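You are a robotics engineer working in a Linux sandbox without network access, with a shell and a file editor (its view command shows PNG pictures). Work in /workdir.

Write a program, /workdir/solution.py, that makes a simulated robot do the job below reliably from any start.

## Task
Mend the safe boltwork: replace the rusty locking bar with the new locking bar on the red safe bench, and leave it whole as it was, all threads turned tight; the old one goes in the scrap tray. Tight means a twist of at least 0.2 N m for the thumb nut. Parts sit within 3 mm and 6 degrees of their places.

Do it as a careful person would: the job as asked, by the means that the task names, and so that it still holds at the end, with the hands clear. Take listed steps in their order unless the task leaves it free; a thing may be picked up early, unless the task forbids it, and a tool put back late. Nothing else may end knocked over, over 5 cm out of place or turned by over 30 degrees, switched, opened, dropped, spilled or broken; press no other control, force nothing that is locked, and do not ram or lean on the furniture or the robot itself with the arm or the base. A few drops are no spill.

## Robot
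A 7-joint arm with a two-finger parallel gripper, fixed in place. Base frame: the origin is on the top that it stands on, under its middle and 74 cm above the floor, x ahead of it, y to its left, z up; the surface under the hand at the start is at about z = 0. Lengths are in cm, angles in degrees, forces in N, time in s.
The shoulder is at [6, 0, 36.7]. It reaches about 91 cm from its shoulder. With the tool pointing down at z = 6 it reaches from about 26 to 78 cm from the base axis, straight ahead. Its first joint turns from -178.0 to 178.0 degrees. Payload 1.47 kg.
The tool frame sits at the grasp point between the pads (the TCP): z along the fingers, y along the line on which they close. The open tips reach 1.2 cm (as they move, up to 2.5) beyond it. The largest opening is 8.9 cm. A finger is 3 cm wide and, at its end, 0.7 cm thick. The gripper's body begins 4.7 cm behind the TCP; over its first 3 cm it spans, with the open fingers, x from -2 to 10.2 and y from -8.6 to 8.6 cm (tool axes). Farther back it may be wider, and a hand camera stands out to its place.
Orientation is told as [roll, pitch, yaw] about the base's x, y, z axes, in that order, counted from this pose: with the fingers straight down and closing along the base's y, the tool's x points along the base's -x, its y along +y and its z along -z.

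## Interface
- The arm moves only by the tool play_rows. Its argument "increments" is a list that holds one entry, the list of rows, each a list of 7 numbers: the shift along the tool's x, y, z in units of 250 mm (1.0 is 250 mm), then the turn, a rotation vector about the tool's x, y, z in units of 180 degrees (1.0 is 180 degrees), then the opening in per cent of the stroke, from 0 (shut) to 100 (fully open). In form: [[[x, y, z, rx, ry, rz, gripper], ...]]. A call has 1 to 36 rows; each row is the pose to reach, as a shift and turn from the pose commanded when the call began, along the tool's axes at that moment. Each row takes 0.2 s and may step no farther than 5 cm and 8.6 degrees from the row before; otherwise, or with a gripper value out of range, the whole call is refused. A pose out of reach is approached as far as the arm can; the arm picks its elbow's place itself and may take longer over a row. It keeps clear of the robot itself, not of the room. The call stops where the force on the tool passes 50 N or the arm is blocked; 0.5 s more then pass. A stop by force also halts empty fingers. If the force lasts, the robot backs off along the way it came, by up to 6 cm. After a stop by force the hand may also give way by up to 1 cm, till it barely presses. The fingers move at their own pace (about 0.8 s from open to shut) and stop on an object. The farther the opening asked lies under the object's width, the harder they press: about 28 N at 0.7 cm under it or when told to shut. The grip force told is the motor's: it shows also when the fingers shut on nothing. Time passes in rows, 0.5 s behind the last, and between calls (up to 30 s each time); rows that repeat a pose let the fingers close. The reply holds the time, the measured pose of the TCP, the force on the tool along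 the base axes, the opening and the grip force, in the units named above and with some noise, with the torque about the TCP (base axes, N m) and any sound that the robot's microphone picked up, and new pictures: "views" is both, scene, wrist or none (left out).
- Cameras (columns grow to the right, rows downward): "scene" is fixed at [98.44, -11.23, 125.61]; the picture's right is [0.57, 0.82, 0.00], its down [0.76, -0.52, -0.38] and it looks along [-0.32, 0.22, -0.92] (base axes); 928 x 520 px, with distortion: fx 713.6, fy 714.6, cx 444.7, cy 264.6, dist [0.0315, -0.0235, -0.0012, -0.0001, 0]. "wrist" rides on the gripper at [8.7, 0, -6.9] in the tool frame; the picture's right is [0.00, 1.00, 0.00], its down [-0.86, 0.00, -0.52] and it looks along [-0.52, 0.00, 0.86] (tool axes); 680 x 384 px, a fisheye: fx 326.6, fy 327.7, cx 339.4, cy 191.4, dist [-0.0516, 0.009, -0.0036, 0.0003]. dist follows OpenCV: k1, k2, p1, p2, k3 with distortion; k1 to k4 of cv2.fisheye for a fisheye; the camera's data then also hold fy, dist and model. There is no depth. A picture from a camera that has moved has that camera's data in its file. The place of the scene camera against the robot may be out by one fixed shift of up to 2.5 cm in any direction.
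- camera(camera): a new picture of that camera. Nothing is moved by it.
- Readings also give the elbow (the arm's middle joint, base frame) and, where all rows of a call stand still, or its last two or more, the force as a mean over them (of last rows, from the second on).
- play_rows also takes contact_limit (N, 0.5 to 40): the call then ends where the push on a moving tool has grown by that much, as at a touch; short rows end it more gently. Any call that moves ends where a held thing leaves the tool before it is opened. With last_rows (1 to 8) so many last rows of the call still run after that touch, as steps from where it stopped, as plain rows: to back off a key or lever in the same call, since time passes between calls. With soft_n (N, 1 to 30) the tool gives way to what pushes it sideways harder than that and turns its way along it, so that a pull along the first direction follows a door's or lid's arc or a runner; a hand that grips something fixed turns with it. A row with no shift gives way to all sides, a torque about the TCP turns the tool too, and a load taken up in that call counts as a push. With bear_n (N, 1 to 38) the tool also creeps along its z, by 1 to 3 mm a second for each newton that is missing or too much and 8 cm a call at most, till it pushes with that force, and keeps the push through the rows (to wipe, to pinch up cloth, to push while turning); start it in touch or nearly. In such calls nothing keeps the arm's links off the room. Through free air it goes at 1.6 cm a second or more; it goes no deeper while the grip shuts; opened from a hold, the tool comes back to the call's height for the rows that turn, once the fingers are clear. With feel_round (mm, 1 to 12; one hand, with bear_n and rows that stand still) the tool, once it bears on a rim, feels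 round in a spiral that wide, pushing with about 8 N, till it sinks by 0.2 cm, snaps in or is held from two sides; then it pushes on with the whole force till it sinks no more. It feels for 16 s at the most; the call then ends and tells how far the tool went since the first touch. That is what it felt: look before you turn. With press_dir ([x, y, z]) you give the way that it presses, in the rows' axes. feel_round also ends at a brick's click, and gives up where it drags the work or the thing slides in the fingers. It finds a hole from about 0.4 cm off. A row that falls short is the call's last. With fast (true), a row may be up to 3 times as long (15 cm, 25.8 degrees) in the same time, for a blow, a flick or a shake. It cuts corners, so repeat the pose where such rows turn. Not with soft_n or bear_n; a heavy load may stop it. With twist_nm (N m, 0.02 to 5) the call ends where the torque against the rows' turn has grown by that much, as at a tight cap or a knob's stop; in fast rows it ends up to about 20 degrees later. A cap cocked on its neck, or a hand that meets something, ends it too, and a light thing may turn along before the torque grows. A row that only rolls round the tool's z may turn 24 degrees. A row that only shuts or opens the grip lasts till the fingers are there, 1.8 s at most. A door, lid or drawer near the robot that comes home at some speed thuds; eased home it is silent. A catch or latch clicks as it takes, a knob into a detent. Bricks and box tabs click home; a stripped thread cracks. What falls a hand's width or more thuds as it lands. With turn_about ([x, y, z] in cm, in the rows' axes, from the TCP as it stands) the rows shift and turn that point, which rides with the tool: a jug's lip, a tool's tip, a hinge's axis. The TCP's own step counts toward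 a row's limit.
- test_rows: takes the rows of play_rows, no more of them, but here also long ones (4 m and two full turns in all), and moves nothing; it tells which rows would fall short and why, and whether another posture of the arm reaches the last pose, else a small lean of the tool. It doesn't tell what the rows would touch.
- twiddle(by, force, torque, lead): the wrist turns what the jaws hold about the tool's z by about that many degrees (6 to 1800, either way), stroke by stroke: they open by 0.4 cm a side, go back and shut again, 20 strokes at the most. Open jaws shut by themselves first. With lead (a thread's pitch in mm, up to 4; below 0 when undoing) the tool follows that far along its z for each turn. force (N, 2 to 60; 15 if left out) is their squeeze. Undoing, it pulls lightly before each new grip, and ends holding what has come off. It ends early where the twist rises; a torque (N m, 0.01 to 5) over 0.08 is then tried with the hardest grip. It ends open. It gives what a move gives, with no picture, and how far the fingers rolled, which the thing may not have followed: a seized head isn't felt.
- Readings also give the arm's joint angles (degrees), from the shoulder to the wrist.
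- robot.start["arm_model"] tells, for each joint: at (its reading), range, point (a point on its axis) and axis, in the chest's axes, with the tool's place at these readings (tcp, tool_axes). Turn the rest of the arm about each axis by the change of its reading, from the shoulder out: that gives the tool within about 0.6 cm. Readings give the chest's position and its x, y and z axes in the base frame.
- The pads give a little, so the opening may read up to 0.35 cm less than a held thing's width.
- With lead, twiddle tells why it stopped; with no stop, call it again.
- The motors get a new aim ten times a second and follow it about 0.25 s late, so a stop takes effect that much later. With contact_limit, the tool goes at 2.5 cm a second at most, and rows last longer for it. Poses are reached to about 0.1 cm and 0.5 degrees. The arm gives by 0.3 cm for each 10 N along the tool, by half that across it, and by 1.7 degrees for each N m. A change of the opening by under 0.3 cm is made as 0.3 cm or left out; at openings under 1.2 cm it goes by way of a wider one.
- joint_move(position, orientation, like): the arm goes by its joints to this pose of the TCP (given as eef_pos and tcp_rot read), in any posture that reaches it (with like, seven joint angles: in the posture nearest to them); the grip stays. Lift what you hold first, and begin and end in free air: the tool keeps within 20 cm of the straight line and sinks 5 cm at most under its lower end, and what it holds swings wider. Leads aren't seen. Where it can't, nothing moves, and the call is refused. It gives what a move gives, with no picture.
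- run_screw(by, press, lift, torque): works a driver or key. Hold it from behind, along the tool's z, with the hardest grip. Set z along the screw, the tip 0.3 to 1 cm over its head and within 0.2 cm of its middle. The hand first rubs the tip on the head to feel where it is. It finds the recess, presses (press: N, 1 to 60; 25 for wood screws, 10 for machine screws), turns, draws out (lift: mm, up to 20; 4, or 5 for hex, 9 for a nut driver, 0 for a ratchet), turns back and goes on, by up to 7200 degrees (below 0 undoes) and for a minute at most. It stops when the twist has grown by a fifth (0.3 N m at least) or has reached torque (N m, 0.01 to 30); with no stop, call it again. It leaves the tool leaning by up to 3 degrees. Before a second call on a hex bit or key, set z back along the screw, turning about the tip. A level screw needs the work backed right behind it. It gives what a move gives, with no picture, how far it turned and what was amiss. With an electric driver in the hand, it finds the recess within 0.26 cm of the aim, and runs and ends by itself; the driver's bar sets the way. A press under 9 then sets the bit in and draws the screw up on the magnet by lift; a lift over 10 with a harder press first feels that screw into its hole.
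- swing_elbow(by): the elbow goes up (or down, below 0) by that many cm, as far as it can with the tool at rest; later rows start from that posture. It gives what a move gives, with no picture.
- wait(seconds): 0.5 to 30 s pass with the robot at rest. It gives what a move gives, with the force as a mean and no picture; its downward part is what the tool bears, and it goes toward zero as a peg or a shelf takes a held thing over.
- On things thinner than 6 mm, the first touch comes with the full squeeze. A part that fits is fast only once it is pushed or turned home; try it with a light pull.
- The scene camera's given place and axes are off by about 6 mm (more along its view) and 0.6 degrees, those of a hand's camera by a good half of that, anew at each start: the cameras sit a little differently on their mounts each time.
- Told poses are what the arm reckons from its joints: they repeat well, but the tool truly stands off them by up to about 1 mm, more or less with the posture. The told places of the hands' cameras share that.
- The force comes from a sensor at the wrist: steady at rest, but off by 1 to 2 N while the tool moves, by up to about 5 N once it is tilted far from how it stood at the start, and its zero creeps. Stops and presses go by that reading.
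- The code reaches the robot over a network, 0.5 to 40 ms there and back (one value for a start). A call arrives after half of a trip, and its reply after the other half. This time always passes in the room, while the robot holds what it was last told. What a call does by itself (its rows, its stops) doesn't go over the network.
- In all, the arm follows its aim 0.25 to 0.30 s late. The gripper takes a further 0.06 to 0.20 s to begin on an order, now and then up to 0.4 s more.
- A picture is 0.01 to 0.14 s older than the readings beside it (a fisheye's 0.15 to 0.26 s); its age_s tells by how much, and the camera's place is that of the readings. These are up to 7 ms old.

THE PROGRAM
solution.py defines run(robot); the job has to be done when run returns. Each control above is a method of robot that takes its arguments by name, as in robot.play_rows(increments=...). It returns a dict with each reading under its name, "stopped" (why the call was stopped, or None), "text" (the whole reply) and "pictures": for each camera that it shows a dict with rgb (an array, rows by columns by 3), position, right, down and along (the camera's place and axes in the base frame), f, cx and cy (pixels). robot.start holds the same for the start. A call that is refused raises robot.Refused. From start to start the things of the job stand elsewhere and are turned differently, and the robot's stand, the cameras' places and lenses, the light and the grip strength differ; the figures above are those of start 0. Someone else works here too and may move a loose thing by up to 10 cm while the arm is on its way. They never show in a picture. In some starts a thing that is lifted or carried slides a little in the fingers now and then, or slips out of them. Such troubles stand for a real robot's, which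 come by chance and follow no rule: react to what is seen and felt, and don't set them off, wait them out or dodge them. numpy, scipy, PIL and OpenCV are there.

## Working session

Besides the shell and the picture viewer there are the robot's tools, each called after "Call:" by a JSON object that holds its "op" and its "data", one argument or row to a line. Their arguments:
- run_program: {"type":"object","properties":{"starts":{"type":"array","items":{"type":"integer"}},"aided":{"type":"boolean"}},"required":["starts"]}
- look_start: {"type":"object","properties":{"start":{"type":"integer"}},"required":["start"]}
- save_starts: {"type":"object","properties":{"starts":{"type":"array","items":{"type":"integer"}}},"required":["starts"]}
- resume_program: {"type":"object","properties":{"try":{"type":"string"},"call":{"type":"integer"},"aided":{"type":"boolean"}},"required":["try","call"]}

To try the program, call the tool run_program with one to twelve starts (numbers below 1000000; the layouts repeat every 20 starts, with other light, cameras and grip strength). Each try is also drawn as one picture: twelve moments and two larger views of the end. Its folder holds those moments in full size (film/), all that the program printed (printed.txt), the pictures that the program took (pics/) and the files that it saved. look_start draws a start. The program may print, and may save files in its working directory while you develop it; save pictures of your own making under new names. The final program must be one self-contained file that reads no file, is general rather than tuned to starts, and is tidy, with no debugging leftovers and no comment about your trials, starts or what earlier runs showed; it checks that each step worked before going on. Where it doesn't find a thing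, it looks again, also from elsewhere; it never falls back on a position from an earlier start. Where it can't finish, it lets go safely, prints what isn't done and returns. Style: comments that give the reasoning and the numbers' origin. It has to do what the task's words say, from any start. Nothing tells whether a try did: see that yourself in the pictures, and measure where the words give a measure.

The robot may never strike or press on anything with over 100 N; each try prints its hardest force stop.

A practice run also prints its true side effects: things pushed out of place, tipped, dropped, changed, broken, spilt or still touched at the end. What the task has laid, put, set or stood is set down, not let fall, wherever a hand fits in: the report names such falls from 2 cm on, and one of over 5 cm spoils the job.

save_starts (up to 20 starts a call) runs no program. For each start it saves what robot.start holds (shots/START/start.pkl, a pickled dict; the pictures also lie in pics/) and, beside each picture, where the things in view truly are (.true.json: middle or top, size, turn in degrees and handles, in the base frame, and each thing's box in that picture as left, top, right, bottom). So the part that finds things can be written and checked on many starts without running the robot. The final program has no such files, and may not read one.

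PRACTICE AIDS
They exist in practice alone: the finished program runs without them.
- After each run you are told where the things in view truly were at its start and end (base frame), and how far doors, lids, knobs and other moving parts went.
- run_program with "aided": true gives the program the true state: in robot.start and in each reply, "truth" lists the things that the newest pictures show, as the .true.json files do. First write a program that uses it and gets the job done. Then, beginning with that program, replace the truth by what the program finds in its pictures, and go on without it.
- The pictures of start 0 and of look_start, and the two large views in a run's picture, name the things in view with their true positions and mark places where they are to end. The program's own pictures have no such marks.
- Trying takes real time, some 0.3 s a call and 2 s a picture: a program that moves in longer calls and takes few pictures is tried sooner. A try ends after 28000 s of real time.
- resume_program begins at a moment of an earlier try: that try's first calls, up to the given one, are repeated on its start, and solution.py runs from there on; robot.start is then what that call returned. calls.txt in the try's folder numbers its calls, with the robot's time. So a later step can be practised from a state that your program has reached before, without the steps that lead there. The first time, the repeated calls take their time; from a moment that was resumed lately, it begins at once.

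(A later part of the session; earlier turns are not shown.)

```bash
cd /workdir && sed -n 520,870p solution.py
```

```text
    def layers(self, views, colours, z):
        """Each colour's mean over the views that show a cell, and how many do."""
        points = apply(self.frame, np.dstack([self.grid, np.full(self.grid.shape[:2], z)]))
        sums, count = np.zeros((len(colours),) + points.shape[:2], np.float32), 0
        for view in views:
            pixels = view.project(points)
            seen = sample(view.hidden, pixels, 1.0) < 0.01
            sums += [sample(view.colour(name), pixels) * seen for name in colours]
            count = count + seen
        return np.float32(sums / np.maximum(count, 1)), count

    def stencil(self, outlines, yaw, border):
        """The outlines filled, or else a border so wide round them, as a kernel that takes a mean."""
        half = int((norm(np.vstack(outlines), axis=1).max() + border) / self.cell) + 1
        image = np.zeros((2 * half + 1,) * 2, np.uint8)
        for outline in outlines:
            corners = outline @ turn(z=yaw)[:2, :2].T / self.cell + half
            cv2.fillPoly(image, [np.round(corners * 16).astype(np.int32)], 1, shift=4)
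        if border:
            image = (image == 0) & (self.distance_to(image > 0) <= border)
        return np.float32(image) / image.sum()

    def cells(self, points):
        return (apply(inv(self.frame), points)[..., :2] - self.grid[0, 0]) / self.cell

    def read(self, layer, points):
        return sample(layer, self.cells(points))

    def covered(self, points):
        """The cells under the points' hull."""
        image = np.zeros(self.grid.shape[:2], np.uint8)
        return cv2.fillConvexPoly(image, cv2.convexHull(np.int32(np.round(self.cells(points)))), 1) > 0

    def distance_to(self, cells):
        return cv2.distanceTransform(np.uint8(~cells), cv2.DIST_L2, 5) * self.cell

    def search(self, terms, yaws, count=1):
        """The best places for a pattern, as (score, pose), at least 3 cm apart.

        Each term is (layer, outlines, border, weight): the layer's mean under that stencil counts so much.
        """
        best = np.full(self.grid.shape[:2], -np.inf)
        best_yaw = np.zeros(best.shape)
        for yaw in yaws:
            score = sum(weight * cv2.filter2D(layer, -1, self.stencil(outlines, yaw, border))
                        for layer, outlines, border, weight in terms)
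            best_yaw[score > best] = yaw
            best = np.maximum(best, score)
        found = []
        for _ in range(count):
            cell = np.unravel_index(np.argmax(best), best.shape)
            found.append((float(best[cell]), self.frame @ pose((*self.grid[cell], 0), (0, 0, best_yaw[cell]))))
            best[norm(self.grid - self.grid[cell], axis=-1) < 3] = -np.inf
        return found


def find_case(view):
    """The case's rough pose from the blue strap with the brass T behind it, or None."""
    plan = Plan(np.eye(4), (-60, 95), (-95, 95), 0.4)
    (blue, brass), _ = plan.layers([view], ["blue", "brass"], STRAP_SEAT[2, 3] + PLATE)
    strap_ends = [rectangle(-0.8, 0.8, 4.2, 7), rectangle(-0.8, 0.8, -7, -4.2)]
    tee = [rectangle(-8.4, -6.8, -6, 6), rectangle(-16, -8, -0.8, 0.8)]
    gaps = [rectangle(-5.8, -2.5, -6, 6), rectangle(-16, -10, 3.5, 6), rectangle(-16, -10, -6, -3.5)]
    score, case = plan.search([(blue, strap_ends, 0, 0.5), (brass, tee, 0, 0.5), (blue + brass, gaps, 0, -1)],
                              range(0, 360, 5))[0]
    return case if score > 0.5 else None


def sightings(views, solid, plan, floors):
    """Rough poses at which a solid may lie flat, on a floor at one of these heights."""
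    found = []
    for height in np.array(floors) - solid.points[:, 2].min():
        (layer,), count = plan.layers(views, [solid.colour], height + solid.level)
        layer[count == 0] = 0.2  # what is hidden speaks neither for a place nor against it
        places = plan.search([(layer, [solid.figure], 0, 1), (layer, [solid.figure], 1.5, -1)],
                             [0] if solid is NUT else range(0, 360 if solid is CARRIER else 180, 6), 3)
        found += [(-score, at_height(place, height)) for score, place in places if score > 0.2]
    return [place for _, place in by_cost(found)]


def leanings(views, solid, area):
    """Rough poses of a solid that may lean any way: a random search for poses
    at which the views agree on its colour just inside its faces but not outside."""
    plan = Plan(area.frame, area.xs[[0, -1]], area.ys[[0, -1]], 0.5)
    layers = [plan.layers(views, [solid.colour], z) for z in np.arange(0, 13, plan.cell)]
    space = np.array([np.where(count > 1, layer ** 2, 0.2) for (layer,), count in layers]).T
    seeds = np.argwhere(space > 0.5)
    if not len(seeds):
        return []
    random = np.random.default_rng(0)
    faces, middle = random.permutation(len(solid.centres))[:60], solid.points.mean(0)
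    inner, outer = ((solid.centres + depth * solid.normals - middle)[faces].T / plan.cell for depth in (-0.4, 0.9))

    def rate(centres, attitudes):
        probes = [(attitudes @ spokes + centres[..., None]).swapaxes(0, 1) for spokes in (inner, outer)]
        inside, outside = (ndimage.map_coordinates(space, spots, order=1).mean(1) for spots in probes)
        return inside - 0.7 * outside

    # The best hundred of a first draw climb on, each by itself, with 30 ever smaller trials a round.
    centres, attitudes = random.choice(seeds, 10000), Rotation.random(10000, random).as_matrix()
    best = np.argsort(-rate(centres, attitudes))[:100]
    for scatter in np.geomspace(1, 0.15, 12):
        steps = random.normal(0, scatter, (3000, 6)) * (np.arange(3000) % 30 > 0)[:, None]
        centres = centres[best.repeat(30)] + 1.5 * steps[:, :3]
        attitudes = Rotation.from_rotvec(15 * steps[:, 3:], degrees=True).as_matrix() @ attitudes[best.repeat(30)]
        scores = rate(centres, attitudes)
        best = np.arange(0, 3000, 30) + scores.reshape(100, 30).argmax(1)
    corner = plan.frame @ shift(*plan.grid[0, 0])
    return [corner @ pose(centres[i] * plan.cell, rotvec_of(attitudes[i])) @ shift(*-middle)
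            for i in best[np.argsort(-scores[best])] if scores[i] > 0.2]


def calibrate(views, case):
    """Fits the case's pose and the hand camera's true place on its mount together.

    The two can be told apart because the views are turned and tilted against each other.
    """
    seated = [(STRAP, STRAP_SEAT), (CARRIER, CARRIER_SEAT)] + [(NUT, seat) for seat in NUT_SEATS]

    def unpack(x):
        return case @ pose(x[:3], (0, 0, x[3])), pose(x[4:7], x[7:])

    def scene(x):
        frame, correction = unpack(x)
        return [(view, view.told @ correction, solid, frame @ seat) for view in views for solid, seat in seated]

    # The mount is said to be off by some 3.5 mm and 0.35 degrees.
    return unpack(fit_outlines(scene, [1, 1, 0.02, 3] + [0.4] * 3 + [0.5] * 3, (20, 14, 9, 6, 4, 3, 2, 2)))



# ----------------------------------------------------------------- moving

STROKE = 8.9
SHOULDER = np.array([6.0, 0.0, 36.7])
DOWN = turn(x=180)              # fingers down, the camera on the +x side
TRAVEL_HEIGHT = CASE_TOP + 2.0  # for the lowest point of the empty hand
CARRYING_HEIGHT = 3.8           # clears a bar's pin, wherever on the bench someone has put it
TOUCH = 4.0                     # twice the force sensor's error while the tool moves


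def bearing(position):
    return np.degrees(np.arctan2(position[1] - SHOULDER[1], position[0] - SHOULDER[0]))


def tool_pose(position, swing, lean=(0, 0, 0)):
    """The tool with its camera swung round from the side away from the robot, then leant."""
    return pose(position, lean) @ turn(z=bearing(position) + swing) @ DOWN


def swing_and_lean(tool):
    lean = -righting(-tool[:3, 2])
    return wrap(yaw_of(pose(rotvec=-lean) @ tool) - bearing(tool[:3, 3])), lean


def reachable(tool):
    """By the arm's model the sixth joint lies 24.7 behind the TCP and 7.6 off the
    tool's axis, at most 64.9 from the shoulder; the seventh turns 175 either way,
    of which a leant tool uses up some."""
    wrist = apply(tool, (0, 0, -24.7)) - SHOULDER
    along = wrist @ tool[:3, 2]
    stretch = np.hypot(along, norm(wrist - along * tool[:3, 2]) - 7.6)
    swing, lean = swing_and_lean(tool)
    return 26 < stretch < 64.0 and abs(swing) < 168 - norm(lean) / 2


def within_reach(tool, pivot):
    """A tool pose leant about a point, outward or inward, only as far as reach demands."""
    outward = apply(turn(z=bearing(pivot)), (0, -1, 0))
    for angle in sorted(range(-40, 62, 2), key=abs):
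        leant = pose(pivot, angle * outward) @ shift(*-pivot) @ tool
        if reachable(leant):
            return leant
    raise Trouble("a place is out of the arm's reach")


def viewpoint(point, swing, distance, pitch, aside):
    """The tool pose that shows a point mid-picture, or so far aside."""
    in_view = shift(8.7 - 0.52 * distance, aside, -6.9 + 0.86 * distance)  # the camera's place and axis
    return within_reach(tool_pose(point, swing) @ turn(y=pitch) @ inv(in_view), point)


def cloud(boxes, step):
    """Points that fill boxes, no farther apart than a step."""
    def ticks(low, high):
        return np.linspace(low, high, int(np.ceil((high - low) / step)) + 1)

    return np.array([point for box in boxes
                     for point in itertools.product(ticks(*box[:2]), ticks(*box[2:4]), ticks(*box[4:]))])


@functools.lru_cache(maxsize=None)
def hand_points(width):
    """The hand's bulk in the tool's axes, as traced in side views by the scene camera."""
    half, tip = width / 2, fingertip(width)
    fingers = (both_sides(-1.5, 1.5, half, half + 0.7, tip - 1, tip)
               + both_sides(-1.5, 1.5, half + 1.25, half + 1.25, tip - 4, tip - 1))
    knuckle = [np.interp(width, (0, 2, 3.4, STROKE), values)
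               for values in ((5.2, 6.2, 6.9, 8.8), (-3.6, -4.2, -4.7, -6.9))]
    links = [(x, side * y, z) for y, z in np.linspace((half + 1.7, tip - 4.6), knuckle, 10)
             for x in (-0.9, 0, 0.9) for side in (-1, 1)]
    body = [(-2.6, 2.6, -5.2, 5.2, -4.7, -4.7), (-5.6, -3.0, -1.7, 1.7, -12, -8.2),
            (3.0, 11.2, -1.3, 1.3, -10, -6.6), *both_sides(0, 0, knuckle[0], knuckle[0], -9, knuckle[1])]
    wrist = [(x, y, z) for x, y in circle(4.5, sides=12) for z in (-8, -11, -15, -20, -25)]
    return np.vstack([cloud(fingers, 0.5), links, cloud(body, 1.4), wrist])


class Hand:
    """The arm's controls in terms of poses.

    Rows count from the commanded pose but are worked out from the measured
    one, so each move also makes up for what the last one fell short by.
    """

    def __init__(self, robot):
        self.robot = robot
        self.reading = robot.start
        self.opening = min(self.width, STROKE)
        self.load = None
        self.wood, self.correction = View.WOOD, np.eye(4)

    @property
    def width(self):
        return self.reading["width"]

    @property
    def twist(self):
        """The torque about the vertical; positive against a clockwise turn."""
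        return self.reading["ft_torque"][2]

    @property
    def tool(self):
        told = Rotation.from_euler("xyz", self.reading["tcp_rot"], degrees=True)
        return pose(self.reading["eef_pos"], told.as_rotvec(degrees=True)) @ turn(y=180)

    @property
    def attitude(self):
        """The tool's swing and lean; near a half turn, the last joint tells which way it has swung."""
        swing, lean = swing_and_lean(self.tool)
        last_joint = self.reading["joint angles"][6]
        return wrap(swing + last_joint) - last_joint, lean

    @property
    def inside_out(self):
        """Whether the shoulder has turned inside out, as it may when the upper arm passes the vertical."""
        return abs(self.reading["joint angles"][2]) > 100

    def bulk(self):
        """Points of the hand and of what it holds, in the tool's axes."""
        points = hand_points(round(self.width, 1))
        return np.vstack([points, apply(self.load.held, self.load.points)]) if self.load else points

    def call(self, control, **arguments):
        """Runs one of the robot's controls and returns why it stopped, if it did."""
        try:
            self.reading = getattr(self.robot, control)(**arguments)
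        except self.robot.Refused as refusal:
            raise Trouble(f"{control} was refused: {refusal}") from None
        part = self.load
        if part:
            part.place = self.tool @ part.held
            if self.width < 0.3:  # less than any part's thickness
                self.load = None
                raise Trouble(f"the {part.name} has left the fingers")
        return self.reading["stopped"] or ""

    def move(self, *targets, step=4.0, **options):
        """Goes from pose to pose in straight lines; two rows at rest let the arm, 0.3 s late, catch up."""
        path = [self.tool]
        for target in targets:
            start, change = path[-1], inv(path[-1]) @ target
            count = int(max(norm(change[:3, 3]) / step, norm(rotvec_of(change)) / 7.5)) + 1
            path += [start @ pose(change[:3, 3] * share, rotvec_of(change) * share)
                     for share in np.arange(1, count + 1) / count]
        for first in range(1, len(path), 20):  # so many steps stay under a half turn
            changes = inv(self.tool) @ np.array(path[first:first + 20])
            rows = [np.r_[change[:3, 3] / 25, rotvec_of(change) / 180, 100 * self.opening / STROKE].tolist()
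                    for change in changes]
            stopped = self.call("play_rows", increments=[rows + rows[-1:] * 2], **options)
            if stopped:
                return stopped
        return ""

    def reach(self, target, limit=TOUCH):
        """Goes in a straight line on which nothing should be met."""
        for _ in range(2):  # after a press, the first move starts from too deep
            stopped = self.move(target, step=0.5, contact_limit=limit)
            if norm((self.tool - target)[:3, 3]) < 0.4:
                return
            if stopped:
                break
        raise Trouble("the hand was stopped short of its aim")

    def touch_down(self, depth):
        """Sinks at 1 cm a second, which adds at most 8 N while a stop takes effect; tells if it touched."""
        return bool(self.move(shift(z=-depth) @ self.tool, step=0.2, contact_limit=TOUCH))

    def roll(self, angle):
        """Turns about the tool's axis in a single row, so that the torque is read before it has eased."""
        return self.call("play_rows", increments=[[[0, 0, 0, 0, 0, angle / 180, 100 * self.opening / STROKE]]])

    def jaws(self, opening):
        self.opening = min(opening, STROKE)
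        if abs(self.opening - self.width) > 0.15:
            self.move(self.tool)

    def release(self, opening):
        self.load = None
        self.jaws(opening)

    def look(self):
        view = View(self.robot.camera(camera="wrist")["pictures"]["wrist"], self.wood, self.correction)
        for side in (0, 180):
            view = view.behind(FINGER, self.tool @ turn(z=side) @ shift(0, self.width / 2, fingertip(self.width)))
        return view

    def unfold(self, target):
        """Goes by the joints into the plain elbow-up posture."""
        told = Rotation.from_matrix((target @ turn(y=180))[:3, :3]).as_euler("xyz", degrees=True)
        posture = [float(bearing(target[:3, 3])), 10, 0, 100, 0, 80, float(-swing_and_lean(target)[0])]
        if self.call("joint_move", position=target[:3, 3].tolist(), orientation=told.tolist(), like=posture):
            raise Trouble("the arm was stopped while changing its posture")
        self.keep_elbow_up()

    def keep_elbow_up(self):
        """Left to itself the elbow wanders sideways, toward the leaflet and the first joint's stop."""
        ahead = bearing(apply(self.tool, (0, 0, -24.7)))
        if abs(apply(turn(z=-ahead), self.reading["elbow"] - SHOULDER)[1]) > 5:
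            self.call("swing_elbow", by=25)

    def cross(self, target, raised):
        """Goes to above the target, with each pose on the way lifted clear by `raised`.

        The swing is changed evenly, so the last joint never runs into its stop.
        """
        start, target = self.tool, raised(target)
        (swing, lean), (end_swing, end_lean) = self.attitude, swing_and_lean(target)
        turning = abs(end_swing - swing + wrap(bearing(target[:3, 3]) - bearing(start[:3, 3])))
        stride = 2 if self.load else 3
        count = int(max(norm((target - start)[:3, 3]) / stride, (turning + norm(end_lean - lean)) / 7)) + 1
        states = np.linspace(np.r_[start[:3, 3], swing, lean], np.r_[target[:3, 3], end_swing, end_lean], count + 1)
        stopped = self.move(*[raised(tool_pose(state[:3], state[3], state[4:])) for state in states[1:]])
        if stopped or norm((self.tool - target)[:3, 3]) > 1.5:
            raise Trouble("the arm didn't get to where it was sent")
        self.keep_elbow_up()


# --------------------------------------------------------------- planning

APPROACH = 3.5  # from so far back along the tool the fingertips clear anything loose on the bench
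MOST_LEAN = 56  # beyond that the wrist comes down among the things on the bench
```

```bash
cd /workdir && cat src/d_planning.py
```

```text
# --------------------------------------------------------------- planning

APPROACH = 3.5  # from so far back along the tool the fingertips clear anything loose on the bench
MOST_LEAN = 56  # beyond that the wrist comes down among the things on the bench
SURE, LIKELY = 1.05, 0.78  # likeness plus edge strength: a right fit scores 1 to 1.6, a chance match under 0.8


# One way for a part to rest: its pose in a level frame, which is called its stance; the
# headings to try when it is sought; its grips in that frame; and, where the outline leaves
# doubt, spots of its upper face and whether a pin or boss then stands among them.
Lie = collections.namedtuple("Lie", "pose yaws grips top studded", defaults=(None, False))
Grip = collections.namedtuple("Grip", "pose width")
Fit = collections.namedtuple("Fit", "merit score place lie")


class Part:
    """A loose thing: its shape, how it may lie, upright first, and where it was last seen."""

    def __init__(self, name, solid, boxes, lies, seat=None):
        self.name, self.solid, self.boxes = name, solid, boxes
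        self.points = cloud(boxes, 0.7)
        self.lies, self.lie = lies, lies[0]
        self.seat = self.place = seat
        self.held = self.width = None  # in the fingers: its pose in the tool's axes, and how wide it is there

    @property
    def stance(self):
        return self.place @ inv(self.lie.pose)

    @property
    def upright(self):
        return self.lie is self.lies[0]

    def stance_like(self, place):
        """A stance in which the part fills about the same space as at this pose."""
        if self.solid is NUT:
            return shift(*apply(place, NUT_MIDDLE * UP) - NUT_MIDDLE * UP)
        if len(self.lies) == 1:  # a plate's two faces look alike
            return place if place[2, 2] > 0 else place @ pose(PLATE * UP, (180, 0, 0))
        return place @ turn(x=-np.degrees(np.arctan2(place[2, 1], place[2, 2])))

    def lowest(self, place):
        return apply(place, self.solid.points)[:, 2].min()

    def attitudes(self):
        """Poses to let the held part go in, as (cost, pose): in a lie, or as near to it as the hand can lean."""
        hanging = moved_to(DOWN @ self.held, 0)
        fingers = apply(inv(self.held), hand_points(round(self.width + 0.7, 1)))
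        options = []
        for rank, lie in enumerate(self.lies):
            needed = righting(apply(hanging, lie.pose[2, :3]))
            heading = yaw_of(pose(rotvec=needed) @ hanging @ inv(lie.pose))
            for share in np.linspace(1, 0, 9):
                place = turn(z=-heading) @ pose(rotvec=share * needed) @ hanging
                fall = max(0, self.lowest(place) - apply(place, fingers)[:, 2].min() - 0.1)
                cost = norm(needed) * (1 - share) / 15 + 2 * fall + 4 * rank * (self.solid is NUT)
                if share * norm(needed) < MOST_LEAN and fall < 1:
                    options.append((cost, shift(z=fall - self.lowest(place)) @ place))
        return options


def pinches(spots, yaws, width, depths, rolls=(0,), offsets=(), frame=np.eye(4)):
    """Grips from above in some frame, as (cost, grip), cheapest first; the plainest costs nothing.

    spots are (cost, point between the pads); the pads' lowest corner reaches a depth below that point.
    """
    grips = []
    ways = [(pitch, 0) for pitch in (0, 10, -10, 20, -20, 30, -30, 38, -38, 46, -46)] + [(0, x) for x in offsets]
    for (cost, spot), yaw, depth, (pitch, offset), roll in itertools.product(spots, yaws, depths, ways, rolls):
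        sine, cosine = np.sin(np.radians(abs(pitch))), np.cos(np.radians(pitch))
        # A pitched pad bears with its low corner, so that corner is brought toward the spot.
        bearing_length = min(3.0, depth / (sine + 1e-9))
        aside = 1.5 - bearing_length / 2
        beyond = (depth - (1.5 - aside) * sine) / cosine
        tool = (frame @ shift(*spot) @ turn(z=yaw) @ turn(x=roll) @ turn(y=pitch) @ DOWN
                @ shift(offset - np.sign(pitch) * aside, 0, beyond - fingertip(width)))
        grips.append((cost + abs(pitch) / 15 + abs(roll) / 10 + abs(offset) + 3 * (1 - depth / depths[0]),
                      Grip(tool, width)))
    return by_cost(grips)


def nut_lies():
    """Upright; with its top toward +x, propped on boss and rim or on its side; and upside down.

    A tipped nut is best taken with the hand leant: set down with the hand
    leant the other way, it has been turned by twice that, 76 degrees at most.
    """
    def preferring(lean, grips):
        return [(cost / 5 + 4 * abs(grip.pose[0, 2] + np.sin(np.radians(lean))), grip) for cost, grip in grips]

    def tipped(angle):
        return pose((0, 0, NUT_RADIUS), (0, angle, 0)) @ shift(z=-NUT_MIDDLE)

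    around, eight_ways, off_centre = range(0, 360, 15), range(0, 360, 45), (1, -1)
    upright = pinches([(0, (0, 0, NUT_HEIGHT))], around, 2.6, (1.3, 0.8), offsets=off_centre)
    by_rim = pinches([(0, (0, 0, NUT_RADIUS))], (0, 180), 2.5, (0.9, 0.5), (0, 20, -20), off_centre)
    # Held 3 mm inside the middle of the pads' edge, it leaves their corners clear of the bench both ways.
    by_rim += [(0, Grip(pose((0, 0, NUT_RADIUS), (0, 38, 0)) @ turn(z=yaw) @ DOWN @ shift(z=0.3 - fingertip(2.5)), 2.5))
               for yaw in (0, 180)]
    by_ends = pinches([(4, (-0.2, 0, NUT_RADIUS + 0.7))], (90, 270), NUT_HEIGHT, (1.2, 0.7), offsets=off_centre)
    on_head = [(cost / 5 + abs(tilt_of(grip.pose @ DOWN) - 38) / 15, grip)
               for cost, grip in pinches([(0, (0, 0, 1.15))], around, 2.5, (1.0, 0.7), offsets=off_centre)]
    by_boss = pinches([(5, (0, 0, NUT_HEIGHT))], around, 1.4, (BOSS - 0.05,), offsets=off_centre)
    radii = (0.6, 0.75, 0.9, 1.05)
    return [Lie(np.eye(4), [0], upright, rings(radii, 0, NUT_HEIGHT)),
            Lie(tipped(47), eight_ways, by_cost(preferring(20, by_rim))),
            Lie(tipped(90), eight_ways, by_cost(preferring(38, by_rim) + by_ends)),
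            Lie(pose((0, 0, NUT_HEIGHT), (0, 180, 0)), [0], by_cost(on_head + by_boss),
                rings(radii, 0, NUT_HEIGHT - BOSS), True)]


def bar_lies():
    """With the pin up, to the right and to the left; a pin that points sideways keeps the fingers off the head."""
    spots = [((x + 0.3) ** 2 / 4, (x, 0, 0)) for x in (-0.3, 0.5, -1.1, 1.7, 3, 4.4, -2.2, -4)]
    anywhere, by_shank = (pinches(some, (0, 180), 2.0, (0.8, 0.6, 0.4), (0, 6, -6, 12, -12, 18, -18))
                          for some in (spots, spots[:-2]))
    top = rings((0.2, 0.35, 0.5, 0.6), PIN_X, 1)
    return [Lie(turn(x=roll), (0, 180), by_shank if roll else anywhere, top, not roll) for roll in (0, 90, -90)]


def plate_lies(along_y, along_x=()):
    """A plate is taken by its edges at these (cost, distance) along its limbs, with
    the fingertips 1 mm over the bench; by its faces only if it stands on edge."""
    grips = (pinches([(cost, (0, y, PLATE)) for cost, y in along_y], (90, 270), 2.2, (0.6, 0.45))
             + pinches([(cost, (x, 0, PLATE)) for cost, x in along_x], (0, 180), 2.0, (0.6, 0.45)))
    for side in (90, -90):
        grips += pinches([(cost + 6, (0, y, 1.1)) for cost, y in along_y], (90, 270), PLATE, (1.5,),
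                         frame=pose((0, 0, PLATE / 2), (0, side, 0)))
        grips += pinches([(cost + 6, (x, 0, 1)) for cost, x in along_x], (0, 180), PLATE, (1.5,),
                         frame=pose((0, 0, PLATE / 2), (side, 0, 0)))
    return [Lie(np.eye(4), [0], by_cost(grips))]


def rings(radii, x, z):
    return np.insert(np.vstack([circle(radius, x) for radius in radii]), 2, z, axis=1)


def cheapest(options, extra_cost):
    """The (total, choice) with the least cost of its own plus extra cost; options come cheapest first."""
    best = (np.inf, None)
    for cost, choice in options:
        if cost >= best[0]:
            break
        best = min(best, (cost + extra_cost(choice), choice), key=lambda pair: pair[0])
    return best


class Bench:
    """What stands where, and which ways that leaves for the hand."""

    def __init__(self, case):
        self.case = case
        self.plan = Plan(case, (-45, 42), (-48, 45), 0.3)
        self.clutter = np.zeros(self.plan.grid.shape[:2], np.float32)
        self.seen = np.zeros(self.clutter.shape, bool)

        # Each part is best held over its centre of mass, the carrier by its stem.
        nut = [(-1.3, 1.3, -0.6, 0.6, 0, NUT_HEIGHT), (-0.6, 0.6, -1.3, 1.3, 0, NUT_HEIGHT)]
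        self.nuts = [Part("thumb nut", NUT, nut, nut_lies(), case @ seat) for seat in NUT_SEATS]
        self.strap = Part("guide strap", STRAP, [(-1.1, 1.1, -7.2, 7.2, 0, PLATE)],
                          plate_lies([(abs(y) / 2, y) for y in range(-6, 7, 2)]), case @ STRAP_SEAT)
        self.carrier = Part("bolt carrier", CARRIER, [(-1.1, 1.1, -6.2, 6.2, 0, PLATE), (-6.2, -1.1, -1, 1, 0, PLATE)],
                            plate_lies([(2, y) for y in (3, -3, 4.7, -4.7)], [(0, -2.9), (1, -4.7)]),
                            case @ CARRIER_SEAT)
        bar = [(-BAR_HALF, BAR_HALF, -1, 1, -1, 1), (PIN_X - 0.4, PIN_X + 0.4, -0.4, 0.4, 1, 2.3)]
        lies = bar_lies()
        self.rusty_bar = Part("rusty locking bar", RUSTY_BAR, bar, lies, case @ BAR_SEAT)
        self.new_bar = Part("new locking bar", NEW_BAR, bar, lies, case @ BAR_SEAT)
        self.new_bar.place = None
        x, y = TRAY_HALF
        self.tray = Part("scrap tray", TRAY, [
            (-x, x, -y, y, 0, TRAY_FLOOR), *both_sides(-x, x, y - TRAY_WALL, y, 0, TRAY_RIM),
            (x - TRAY_WALL, x, -y, y, 0, TRAY_RIM), (-x, TRAY_WALL - x, -y, y, 0, TRAY_RIM)],
            [Lie(np.eye(4), [0], [])])
        self.parts = [*self.nuts, self.strap, self.carrier, self.rusty_bar, self.new_bar, self.tray]

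    def others(self, *parts):
        return [other for other in self.parts if other not in parts and other.place is not None]

    def obstacles(self, part):
        """All known things but this part, as (frame, boxes)."""
        fixed = (self.case, CASE_SHELL + CASE_WORKS + BAR_REST)
        return [fixed] + [(other.place, other.boxes) for other in self.others(part)]

    def on_case(self, place):
        """Nothing that lies on the bench or in the tray has its origin as high as the case's floor."""
        return place[2, 3] > CASE_FLOOR - 0.5

    def seated(self, part):
        """Within two thirds of the 3 mm and 6 degrees allowed; a nut may be turned any way."""
        error = inv(part.seat) @ part.place
        angle = tilt_of(error) if part.solid is NUT else norm(rotvec_of(error))
        return norm(error[:3, 3]) < 0.2 and angle < 4

    def on_stud(self, nut):
        offset = (inv(nut.seat) @ nut.place)[:3, 3]
        return nut.upright and norm(offset[:2]) < 0.4 and -0.4 < offset[2] < 1.0

    def over_slot(self, bar):
        """Whether a bar was last in or above the middle slot, with its weight behind the front wall."""
        return bar.place is not None and bool(np.all(np.abs((inv(bar.seat) @ bar.place)[:2, 3]) < (4.5, 1)))

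    def over_tray(self, part, place):
        """The share of a part at this place that lies within the tray's rim."""
        if self.tray.place is None or part is self.tray:
            return 0.0
        points = apply(inv(self.tray.place) @ place, part.points)
        return np.all(np.abs(points[:, :2]) < TRAY_HALF, 1).mean()

    def on_bench(self, part):
        return not self.on_case(part.place) and self.over_tray(part, part.place) < 0.25

    def in_tray(self, bar):
        return self.over_tray(bar, bar.place) == 1 and bar.place[2, 3] < TRAY_FLOOR + 1.4

    def refined(self, part, views, stance, lie):
        """The fit of a part lying so near a stance, leaving out what may cover it."""
        covers = [(other.solid, other.place) for other in self.others(part) if other.stance[2, 3] > stance[2, 3] + 0.5]
        for cover in covers + [(CASE, self.case)] * bool(part is self.new_bar or not self.on_case(stance)):
            views = [view.behind(*cover) for view in views]
        spread = np.array([1, 1, 0.01 if part is self.tray else 0.4, 4, 6, 25 if len(lie.yaws) > 2 else 6])
        if part.solid in (NUT, TRAY):  # free to tilt, a nut's fit would tumble into another lie
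            stance, spread[3:5] = levelled(stance), 0.01
        stance = fit_pose(views, part.solid, stance @ lie.pose, spread, (12, 8, 6, 4, 3, 2), stance) @ inv(lie.pose)
        # The fit is good to 2 mm: a part that near to the floor lies flat on it, and so small a tilt is none.
        floor = TRAY_FLOOR * (self.over_tray(part, stance @ lie.pose) == 1)
        resting = at_height(levelled(stance), floor - part.lowest(lie.pose))
        if apply((stance - resting) @ lie.pose, part.points)[:, 2].mean() < 0.2:
            stance = resting
        elif np.abs(apply(stance - levelled(stance), part.points)).max() < 0.2:
            stance = levelled(stance)
        place = stance @ lie.pose
        score = likeness(views, part.solid, place) + np.mean([edge_strength(v, part.solid, place[None]) for v in views])
        merit = score + 0.02 * (lie is part.lies[0])  # in doubt it is upright
        if lie.top is not None:
            # A bare face is rough by 1 to 3.5 %, one with a pin or boss by 6 % or more.
            rough = min(roughness(view, stance, lie.top) for view in views)
            merit -= 0.3 * abs(ramp(rough, 0.03, 0.07) - lie.studded) * (rough < np.inf)
        return Fit(merit, score, place, lie)

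    def guesses(self, part, views, plan):
        """Stances that a part may have, on the bench or dropped onto something."""
        for solid, place in [(other.solid, other.place) for other in self.others(part)] + [(CRANK, self.case)]:
            if solid.colour == part.solid.colour:
                views = [view.behind(solid, place) for view in views]
        beside_case = [view.behind(CASE, self.case) for view in views]
        searches = [sightings(beside_case, part.solid, plan, [0])]
        if part is not self.tray:
            views = beside_case if part is self.new_bar else views  # the case is full of steel
            searches += [sightings(views, part.solid, plan, (TRAY_RIM, CASE_FLOOR, CARRIER_SEAT[2, 3], PIN_TOP)),
                         leanings(views, part.solid, plan)]
        stances = []
        for places in searches:
            enough = len(stances) + 2
            for stance in map(part.stance_like, places):
                new = all(norm(apply(stance - other, part.points), axis=1).max() > 1.5 for other in stances)
                # The leaflet's pictures and the robot's grey foot may look like a part.
                possible = self.clutter_under(stance[None, :3, 3])[0] < 10 and norm(stance[:2, 3]) > 22
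                if len(stances) < enough and new and possible:
                    stances.append(stance)
        return stances

    def adopt(self, part, views, stances, least):
        """Takes the best fit near any of the stances for a part's place, if it scores enough."""
        fits = []
        for stance in stances:
            in_place = part.solid is NUT and norm((stance - part.seat)[:3, 3]) < 1
            fits += [self.refined(part, views, stance @ turn(z=yaw), lie)
                     for lie in (part.lies[:1] if in_place else part.lies) for yaw in lie.yaws]
        # A fit that began far off may not have settled yet.
        fits += [self.refined(part, views, fit.place @ inv(fit.lie.pose), fit.lie) for fit in by_cost(fits)[-3:]]
        best = max(fits, key=lambda fit: fit.merit, default=None)
        if best is None or best.score < least:
            return False
        reversed_strap = part is self.strap and best.place[:3, 0] @ part.place[:3, 0] < 0  # its two ends look alike
        part.place, part.lie = best.place @ turn(z=180 * reversed_strap), best.lie
        return True

    def confirm(self, part, views):
        """Tells whether the views plainly show a part about where it was, and updates its place."""
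        return self.adopt(part, views, [part.stance], SURE)

    def search(self, part, views, plan):
        """Tells whether the views show a part anywhere in a plan, and updates its place."""
        last = [] if part.place is None else [part.stance]
        return self.adopt(part, views, last + self.guesses(part, views, plan), LIKELY)

    def unmoved(self, part, view):
        """Whether one view, in which the fingers may hide much of it, still shows a part at its place."""
        fit = self.refined(part, [view], part.stance, part.lie)
        return fit.score > 0.5 and norm((fit.place - part.place)[:3, 3]) < 0.9

    def chart(self, views, load):
        """Notes how high things may stand where most views show neither wood nor a known thing.

        A small patch is taken for a small thing.  A large one may be the
        leaflet, which stands beside the case and rises by 2 for each 1 outward.
        """
        plan = self.plan
        points = apply(self.case, np.dstack([plan.grid, np.zeros(self.clutter.shape)]))
        shown, explained = np.zeros((2,) + self.clutter.shape)
        for view in views:
            known = view.mask(CASE, self.case, 6) | (view.colour("wood") > 0.5)
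            for part in self.others(load):
                known |= view.mask(part.solid, part.place, 8)
            pixels = view.project(points)
            shown += sample(~view.hidden, pixels)
            explained += sample(known & ~view.hidden, pixels)
        self.seen = shown > 0.5
        unknown = cv2.morphologyEx(np.uint8(explained < 0.45 * shown), cv2.MORPH_OPEN, np.ones((3, 3)))  # not stains
        patches = cv2.connectedComponents(unknown)[1]
        large = unknown * (np.bincount(patches.ravel())[patches] * plan.cell ** 2 > 60)

        def outward_sum(cells):
            total = np.cumsum(cells, 0, dtype=np.float32) * plan.cell
            return np.abs(total - total[np.argmin(np.abs(plan.ys))])

        behind = outward_sum(outward_sum(large) > 0)
        self.clutter = cv2.dilate(np.minimum(2.5 + 2 * behind, 28) * (unknown + behind > 0), np.ones((3, 3)))

    def rule_out(self, part):
        """Notes that something unseen stands under a held part."""
        under = self.plan.covered(apply(part.place, part.points))
        self.clutter = np.maximum(self.clutter, under * np.float32(part.lowest(part.place)))

    def clutter_under(self, points):
        return self.plan.read(self.clutter, points)

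    def relief(self, part):
        """How high anything but this part stands, cell by cell of the plan."""
        relief = self.clutter
        for frame, boxes in self.obstacles(part):
            for box in boxes:
                corners = apply(frame, cloud([box], 50))
                relief = np.maximum(relief, self.plan.covered(corners) * np.float32(corners[:, 2].max()))
        return relief

    def canopy(self, part):
        """How low a moving hand may come: 1.2 over the relief and 1.5 beside it, sloping off for the arm's lag."""
        canopy = cv2.dilate(self.relief(part) + 1.2, np.ones((11, 11)))
        for _ in range(18):
            canopy = np.maximum(canopy, cv2.dilate(canopy, np.ones((3, 3))) - 0.4)
        return canopy

    def gap(self, points, part):
        """The least distance from points to anything but the bench's top and the given part, up to 1."""
        clutter = self.clutter_under(points)
        gap = np.min(points[:, 2] - clutter, initial=1.0, where=clutter > 0)
        points = points[points[:, 2] < TRAVEL_HEIGHT]
        for frame, boxes in self.obstacles(part):
            low, high = np.array(boxes)[:, 0::2], np.array(boxes)[:, 1::2]
            local = apply(inv(frame), points)
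            local = local[np.all((local > low.min(0) - 1) & (local < high.max(0) + 1), 1), None]
            gap = np.min(norm(np.maximum(np.maximum(low - local, local - high), 0), axis=-1), initial=gap)
        return gap

    def awkwardness(self, tool, part, width):
        """The cost of bringing the hand down to grip a part so wide, and the opening to do it with."""
        back = tool @ shift(z=-APPROACH)
        if tilt_of(tool @ DOWN) > MOST_LEAN or not (reachable(tool) and reachable(back)):
            return np.inf, None
        shut = apply(tool, hand_points(width))
        if shut[:, 2].min() < 0 or self.gap(shut, part) <= 0:
            return np.inf, None
        way = [tool, tool @ shift(z=-1.2), tool @ shift(z=-2.4), back, shift(z=2) @ back, shift(z=4.5) @ back]

        # In the case all is known to a millimetre; loose things are known less well.
        wanted = 0.25 if tool[2, 3] > BAR_SEAT[2, 3] else 0.5

        def tightness(opening):
            points, gap = hand_points(opening), 1.0
            if apply(tool, points)[:, 2].min() < 0.04:
                return np.inf
            for frame in way:
                gap = min(gap, self.gap(apply(frame, points), part))
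                if gap < 0.08:
                    return np.inf
            return 4 * max(0.0, wanted - gap)

        cost, opening = cheapest([(0, round(width + 1.4, 1)), (0.7, round(width + 0.7, 1))], tightness)
        return cost + abs(swing_and_lean(tool)[0]) / 300, opening

    def best_goal(self, part, grip, goals):
        """The (cost, pose) to set a part down at.  The hand may stay 2 mm high, as the part is let down by touch."""
        return cheapest(goals, lambda goal: self.awkwardness(shift(z=0.2) @ goal @ grip.pose, part, grip.width)[0])

    def best_grip(self, part, goals=()):
        """A grip, in the part's frame, that suits where it lies and, if one does, also where it is to go; or None."""
        def extra_cost(grip):
            cost = self.awkwardness(part.place @ grip.pose, part, grip.width)[0]
            return cost + min(4, self.best_goal(part, grip, goals)[0]) if goals and cost < np.inf else cost

        grips = [(cost, Grip(inv(part.lie.pose) @ grip.pose, grip.width)) for cost, grip in part.lie.grips]
        return cheapest(grips, extra_cost)[1]

    def holds_for_dragging(self, part):
        """Grips in the base frame, as (cost, grip), that needn't lift: the shut fingertips
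        on a part's top, or the pads, if only by their edges, round a nut in any lie."""
        points = apply(inv(self.case) @ part.place, part.solid.points)
        middle = points[:, :2].mean(0)
        tops = [(norm(spot[:2] - middle) / 2, spot) for spot in points[::len(points) // 60]
                if spot[2] > points[norm((points - spot)[:, :2], axis=1) < 1.5, 2].max() - 0.5]
        holds = pinches(tops, range(0, 360, 30), 0, (0.01,), offsets=(1, -1), frame=self.case)
        if part.solid is not NUT:
            return holds
        # Unless it lies on its broad head, a nut may squirt away when pressed, and then mustn't get under the case.
        holds = [(cost + 10, hold) for cost, hold in holds if part.lie is part.lies[-1] or off_case(middle) > 4]
        foot = self.case @ shift(*middle, points[:, 2].min() + 0.2)
        for yaw, pitch, offset in itertools.product(range(0, 360, 15), range(-24, 25, 6), np.linspace(-2, 2, 17)):
            tips = foot @ turn(z=yaw) @ pose((offset, 0, 1.5 * np.sin(np.radians(abs(pitch)))), (0, pitch, 0))
            holds.append((abs(pitch) / 15 + offset ** 2, Grip(tips @ DOWN @ shift(z=-fingertip(2.6)), 2.6)))
        return by_cost(holds)

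    def best_drag(self, part):
        """The hold and opening to drag a hemmed-in part with, and the shift that gives it most room; or None."""
        points = apply(part.place, part.points)
        walls = self.relief(part) > part.lowest(part.place) + 0.6
        if part is self.tray:  # what lies in it goes along
            walls &= ~self.plan.covered(points)
        room = self.plan.distance_to(walls) - self.plan.distance_to(~walls)

        def crowding(aside):
            return sum(np.exp(-self.plan.read(room, points + share * aside)).mean() for share in (0.3, 0.6, 1, 1))

        def awkwardness(hold, aside=(0, 0, 0)):
            return self.awkwardness(shift(*aside) @ hold.pose, part, hold.width)

        holds = (option for option in self.holds_for_dragging(part) if awkwardness(option[1])[0] < np.inf)
        holds = list(itertools.islice(holds, 40))
        asides = [apply(turn(z=angle), (distance, 0, 0)) for angle in range(0, 360, 20) for distance in (1.5, 3)]
        for aside in sorted(asides, key=crowding)[:8]:
            hold = cheapest(holds, lambda hold: awkwardness(hold)[0] + awkwardness(hold, aside)[0])[1]
            if hold:
                return hold, min(awkwardness(hold)[1], awkwardness(hold, aside)[1]), aside
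        return None

    def way_out(self, part, points):
        """Shifts that bring a gripped part out from under the case's edge, or away from its feet."""
        if self.on_case(part.place):
            return []
        lift = 0.5 * UP
        least = min(0.3, self.gap(points + lift, part)) - 0.03
        for distance, angle in [(0, 0), *itertools.product((1.5, 3, 5, 7.5, 10), range(0, 360, 30))]:
            aside = self.case[:3, :3] @ apply(turn(z=angle), (distance, 0, 0))
            if (all(self.gap(points + aside + z * UP, part) > 0.3 for z in range(1, 9))
                    and all(self.gap(points + lift + aside * share, part) > max(least, 0)
                            for share in (0.2, 0.4, 0.6, 0.8, 1))):
                return [lift, lift + aside] if distance else []
        return []

    def parking(self, part):
        """Free places on the bench as (cost, pose): roomy, near the case and well within reach."""
        room = self.plan.distance_to((self.relief(part) > 0) | ~self.seen)
        looming = cv2.dilate(self.clutter, np.ones((75, 75)))  # within the 11 cm that the camera stands out
        stances = []
        for x, y in self.plan.grid[::5, ::5][room[::5, ::5] > 3]:
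            spot = apply(self.case, (x, y, 0))
            # Along the arm, a part can be gripped with the hand leant outward as well;
            # across it, the new bar can be gripped either way round.
            heading = bearing(spot) + 90 * (part in (self.strap, self.new_bar))
            stance = pose(spot, (0, 0, heading))
            spare = self.plan.read(room, apply(stance, part.points)).min()
            radius = norm((spot - SHOULDER)[:2])
            route = [part.seat[:3, 3], *self.way_round(part, part.seat[:3, 3], spot), spot]
            way = norm(np.diff(route, axis=0)[:, :2], axis=1).sum()
            way += 2 * self.plan.read(looming, np.linspace(spot, self.case[:3, 3])).max()
            cost = 0.6 * max(0, 5 - spare) + 0.2 * max(0, radius - 63, 38 - radius) + 0.06 * way
            if spare > 1.5:
                stances += [(cost, stance @ turn(z=yaw)) for yaw in range(0, 360, 45 if part.solid is NUT else 180)]
        attitudes = part.attitudes()
        return by_cost([(cost + more, stance @ attitude)
                        for cost, stance in by_cost(stances)[:800] for more, attitude in attitudes])

    def tray_places(self, part):
        """Poses of a bar on the tray's floor as (cost, pose); a round bar may go in rolled."""
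        inner = np.array(TRAY_HALF) - TRAY_WALL
        goals = []
        for x, y, yaw in itertools.product((0, 1.2, -1.2), (0, 1.2, -1.2, 2.2, -2.2), (0, 15, -15, 30, -30)):
            spare = np.min(inner - np.abs(apply(pose((x, y, 0), (0, 0, yaw)), part.points)[:, :2]))
            for flip, roll, pitch in itertools.product((0, 180), (0, 10, -10, 20, -20, 30, -30), (0, 8, -8, 16, -16)):
                # Leant either way, the bar or the lower finger touches the floor with the bar's middle so much higher.
                higher = max(BAR_HALF * np.sin(np.radians(abs(pitch))), 2.2 * np.sin(np.radians(abs(roll))))
                stance = pose((x, y, TRAY_FLOOR + 1 + higher), (0, 0, yaw + flip)) @ turn(y=pitch) @ turn(x=roll)
                cost = max(0, 2 - spare) + 2 * higher + (abs(roll) + abs(pitch)) / 50
                if spare > 0.6:
                    goals.append((cost, self.tray.place @ stance @ part.lie.pose))
        return by_cost(goals)

    def way_round(self, part, inner, outer):
        """Places between two others by which a nut or bar passes over the front wall,
        so that it can't fall among the works, and then keeps off the case's overhang."""
        (_, y, _), (outer_x, outer_y, _) = ends = apply(inv(self.case), [inner, outer])
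        if part in (self.strap, self.carrier) or off_case(ends[0]) > 0 or off_case(ends[1]) == 0:
            return []
        front = 9 if part.solid is NUT else 12
        corners = [(front, y, 0)] + [(front, 17 * np.sign(outer_y), 0)] * int(outer_x < 4)
        return list(apply(self.case, corners))
```

```bash
cd /workdir && cat src/e_handling.py
```

```text
# --------------------------------------------------------------- handling

HOVER = 2.8      # over a seat; the strap then clears the studs, the tallest thing to pass, by 8 mm
NUT_HOVER = 1.6  # a nut has only 6 mm of stud to pass


def overview(point):
    """A pose some 40 up, well over the leaflet, from which the hand camera looks straight down."""
    return viewpoint(point, 0, 50, 25, 0)


class Handler:
    """Finds, picks up and sets down parts."""

    def __init__(self, robot):
        self.hand = Hand(robot)
        self.bench = self.canopy = None
        self.tray_moved = False

    def raised(self, tool):
        """A pose lifted clear of everything; a part is carried low, so that it can't fall far."""
        points = apply(tool, self.hand.bulk())
        least = CARRYING_HEIGHT if self.hand.load else TRAVEL_HEIGHT
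        floor = np.maximum(self.bench.plan.read(self.canopy, points), least)
        return shift(z=max(0, np.max(floor - points[:, 2]))) @ tool

    def rise(self):
        self.canopy = self.bench.canopy(self.hand.load)
        target = self.raised(self.hand.tool)
        if target[2, 3] > self.hand.tool[2, 3] + 0.4:
            self.hand.reach(target, limit=20)  # a part may rub on its pins

    def travel(self, target):
        hand = self.hand
        self.rise()
        if hand.load:
            here, there = hand.load.place[:3, 3], (target @ hand.load.held)[:3, 3]
            way_out, way_in = (self.bench.way_round(hand.load, *ends) for ends in [(here, there), (there, here)])
            swing, lean = hand.attitude if way_out else swing_and_lean(target)  # no turning over the case
            for place in way_out + way_in[::-1]:
                waypoint = self.raised(tool_pose(place, np.clip(swing, -135, 135), lean))
                hand.cross(within_reach(waypoint, waypoint[:3, 3]), self.raised)
        hand.cross(target, self.raised)
        hand.reach(target)
        hand.reach(target)  # makes up for the last millimetre

    def withdraw(self):
        self.hand.reach(self.hand.tool @ shift(z=-APPROACH), limit=10)

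    def look_at(self, point, swing=0, distance=16, pitch=0, aside=0):
        self.rise()
        self.hand.cross(viewpoint(point, swing, distance, pitch, aside), self.raised)
        view, load = self.hand.look(), self.hand.load
        return view.behind(load.solid, load.place, 12) if load else view

    def spot_case(self):
        """The case's rough pose; the arm swings elsewhere while it hides the case or faces away from it."""
        hand = self.hand
        hand.move(at_height(hand.tool, max(42, hand.tool[2, 3])))  # well over the leaflet
        for angle in (None, 0, 55, -55, 110, -110):
            if angle is not None:
                hand.unfold(overview(apply(turn(z=angle), (55, 0, 0))))
            for camera in ("scene", "wrist"):
                case = find_case(View(hand.robot.camera(camera=camera)["pictures"][camera]))
                if case is not None:
                    return case
        raise Trouble("the boltwork is nowhere to be seen")

    def get_bearings(self):
        """Measures the case's pose, the bench's colour and the hand camera's place."""
        hand = self.hand
        case = self.spot_case()
        hand.unfold(overview(case[:3, 3]))
        view = hand.look()
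        hand.wood = view.wood = view.bench_chroma()
        case = find_case(view)
        if case is None:
            raise Trouble("the hand camera doesn't show the boltwork")
        self.bench = Bench(case)
        views = [self.look_at(apply(case, (-4, 0, 8)), *angles)
                 for angles in [(0, 25, 0), (-80, 16, 0), (-80, 16, 25), (0, 16, 25), (0, 16, 0), (80, 16, 0)]]
        case, hand.correction = calibrate(views, case)
        if likeness(views, CARRIER, case @ CARRIER_SEAT) < 0.5:
            raise Trouble("the close views of the boltwork don't agree")
        self.bench = Bench(case)
        self.survey()
        return True

    def survey(self, swing=0):
        """Looks over the whole bench for all that lies loose."""
        bench = self.bench
        views = [self.look_at(apply(bench.case, (x, y, 0)), swing, 46, 25)
                 for x, y in [(-14, 10), (6, 8), (6, -14), (-14, -18)]]
        for part in bench.parts:
            fitted = part.seat is not None and part.place is not None and bench.seated(part)
            if not (part is self.hand.load or fitted or part.place is not None and bench.confirm(part, views)):
                bench.search(part, views, bench.plan)
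        bench.chart(views, self.hand.load)

    def locate(self, part):
        """Measures a part's place from two sides; searches for it if it is gone."""
        hand = self.hand
        if hand.inside_out and not hand.load:
            self.rise()
            hand.cross(overview(self.bench.case[:3, 3]), self.raised)
            hand.unfold(hand.tool)
        distance, aside = (22, 9) if hand.load else (16, 0)  # past what is in the fingers

        def look_round(point, swings, farther=0):
            return [self.look_at(point, swing, distance + farther, aside=np.sign(swing) * aside) for swing in swings]

        for turned in (0, 0, 15, -30, 35):
            if part.place is not None:
                expected = at_height(part.place, min(part.place[2, 3], CASE_TOP))[:3, 3]
                views = look_round(expected, (turned - 40, turned + 40))
                found = self.bench.confirm(part, views)
                if not found:
                    views += look_round(expected * (1, 1, 0.5), (125, 0, -125), 8)
                    found = self.bench.search(part, views, Plan(shift(*expected[:2]), (-20, 20), (-20, 20), 0.25))
                if found and norm(part.place[:3, 3] - expected) < (3 if turned else 1.5):
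                    return
                if found:  # but off the pictures' middle, where it is measured less well
                    continue
            self.survey(2 * turned)
        raise Trouble(f"the {part.name} is nowhere to be seen")

    def grip(self, part, held, width, wider=0.45):
        """Shuts the fingers on a part and checks by their opening that it is between them."""
        hand, opening = self.hand, self.hand.opening
        hand.jaws(0)
        if not -0.45 < hand.width - width < wider:  # the pads give by up to 0.35
            hand.jaws(opening)
            self.withdraw()
            raise Trouble(f"the fingers missed the {part.name}")
        self.hold(part, held, width)

    def hold(self, part, held, width):
        if part.solid is NUT:  # it is round, so its x axis may as well point away from the hand
            away = (0.01, 0, 1) @ held[:3, :3]
            held = held @ turn(z=np.degrees(np.arctan2(away[1], away[0])))
        part.held, part.width, part.place = held, width, self.hand.tool @ held
        self.hand.load, self.hand.opening = part, 0

    def take(self, part, goals=()):
        """Picks up a part that has just been located, in a grip that suits the goals if there is one."""
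        hand, bench = self.hand, self.bench
        grip = bench.best_grip(part, goals)
        if grip is None:
            self.make_room(part)
            raise Trouble(f"the fingers couldn't get round the {part.name}")
        tool = part.place @ grip.pose
        hand.jaws(bench.awkwardness(tool, part, grip.width)[1])
        self.travel(tool @ shift(z=-APPROACH))
        if not bench.unmoved(part, hand.look()):
            raise Trouble(f"the {part.name} is no longer where it was")
        hand.reach(tool)
        # The pads centre the part between them; what the hand has missed by along them remains.
        missed = (inv(hand.tool) @ tool)[:3, 3]
        self.grip(part, shift(missed[0], 0, missed[2]) @ inv(grip.pose), grip.width)
        start = hand.tool
        for offset in bench.way_out(part, apply(start, hand.bulk())):
            hand.reach(shift(*offset) @ start, limit=12)

    def drag(self, part):
        """Draws a part toward more room; tells whether there was a way to."""
        hand, drag = self.hand, self.bench.best_drag(part)
        if drag is None:
            return False
        (tool, width), opening, aside = drag
        hand.jaws(opening if width else 0)
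        self.travel(tool @ shift(z=-APPROACH))
        if width:
            hand.reach(tool)
            hand.jaws(0)
            hand.move(shift(*aside + 0.2 * UP) @ tool, step=0.5, contact_limit=12)
            hand.jaws(opening)
        else:
            hand.reach(shift(z=1) @ tool)
            if hand.touch_down(1.8):  # the fingertips hold better on the part than it does on the bench
                self.press(shift(*aside) @ hand.tool, step=0.3, contact_limit=20)
        part.place = shift(*aside) @ part.place
        self.withdraw()
        return True

    def make_room(self, part):
        """Frees a hemmed-in part.  Failing that, the tray may give way, once only, as it has to stay within 5 cm."""
        tray = self.bench.tray
        if self.drag(part) or self.tray_moved:
            return
        self.locate(tray)
        beside_rim = np.max(np.abs(apply(inv(tray.place) @ part.place, part.points)[:, :2]) - TRAY_HALF, 1)
        if beside_rim.min() < 3 and beside_rim.mean() > 0:
            self.tray_moved = True
            self.drag(tray)
            self.survey()

    def measure_grip(self, part):
        """Sees how a part now sits in the fingers; returns whether it has slid.

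        Between flat pads it can only shift along them and turn about the line of closing.
        """
        view, tool = self.hand.look(), self.hand.tool
        pads = tool @ shift(z=fingertip(part.width) - 0.5)
        sideways, depths = np.linspace(-1.5, 1.5, 41), np.linspace(-0.3, 0.9, 9)
        shifts = itertools.product(sideways, depths)
        if part.solid is NUT:  # so small that sliding toward the camera looks like sliding down, the likelier way
            shifts = [(min(x, 0), max(x, 0)) for x in sideways]
        slides = [pose((x, 0, z), (0, pitch, 0)) for x, z in shifts for pitch in np.linspace(-24, 24, 33)]
        places = pads @ np.array(slides) @ inv(pads) @ part.place
        corners = np.insert(cloud(part.boxes, 50), 3, 1, axis=1).T
        distances = norm((places - part.place) @ corners, axis=1).max(1)
        # The farther a slide, the better it has to fit to be believed; under 3 mm it may be the fit's own error.
        best = np.argmax(edge_strength(view, part.solid, places) - 0.08 * np.sqrt(distances))
        slid = distances[best] > 0.3
        if slid:
            part.place = places[best]
        if part.solid in (STRAP, CARRIER):  # their holes have only a millimetre of play
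            part.place = fit_pose([view], part.solid, part.place, (0.15, 0.1, 0.05, 0.5, 1.5, 1), (6, 4, 3, 2), tool)
        part.held = inv(tool) @ part.place
        return slid

    def hover(self, part, goals, height=HOVER):
        """Brings the held part to just over the best of what goals() lists, and returns that goal."""
        above = shift(z=height)
        for _ in range(4):
            goal = self.bench.best_goal(part, Grip(inv(part.held), part.width), goals())[1]
            if goal is None:
                raise Trouble(f"the {part.name} can't be put in its place from this grip")
            self.travel(above @ goal @ inv(part.held))
            if not self.measure_grip(part):
                self.hand.reach(above @ goal @ inv(part.held))
                return goal
        raise Trouble(f"the {part.name} keeps sliding in the fingers")

    def lower(self, part, goal):
        """Lets the held part down until it bears; returns how high it then stands over its goal."""
        if not self.hand.touch_down(part.place[2, 3] - goal[2, 3] + 1.5):
            raise Trouble(f"nothing bears the {part.name} where it should")
        return part.place[2, 3] - goal[2, 3]

    def press(self, *way, **manner):
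        """Bears down with 7 N, which a grip stands without sliding, for two seconds and along any way given."""
        tool = self.hand.tool
        self.hand.move(*[tool] * 10, *way, bear_n=7, press_dir=(-tool[2, :3]).tolist(), **manner)

    def let_go(self, part):
        opening = self.bench.awkwardness(shift(z=0.3) @ self.hand.tool, part, part.width)[1]
        self.hand.release(opening or part.width + 0.7)
        self.withdraw()

    def lay_down(self, part, goal, floor, slack=1.5):
        """Lets go of the held part if it gets down to this floor, or stands on it with a bar's pin of 1.3."""
        self.lower(part, goal)
        if part.lowest(part.place) > floor + 0.5:
            self.measure_grip(part)
        if part.lowest(part.place) > floor + slack:
            return False
        self.let_go(part)
        part.place = pose((*goal[:2, 3], floor - part.lowest(np.eye(4))), (0, 0, yaw_of(goal))) @ part.lie.pose
        return True

    def park(self, part):
        """Sets the held part down on a free place of the bench.

        If it bears too high, something unseen may stand there; if it does so at
        another place too, it hangs lower in the fingers than the camera tells.
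        """
        for slack in (1.5, np.inf):
            if self.lay_down(part, self.hover(part, lambda: self.bench.parking(part), CARRYING_HEIGHT), 0, slack):
                return
            self.bench.rule_out(part)
```

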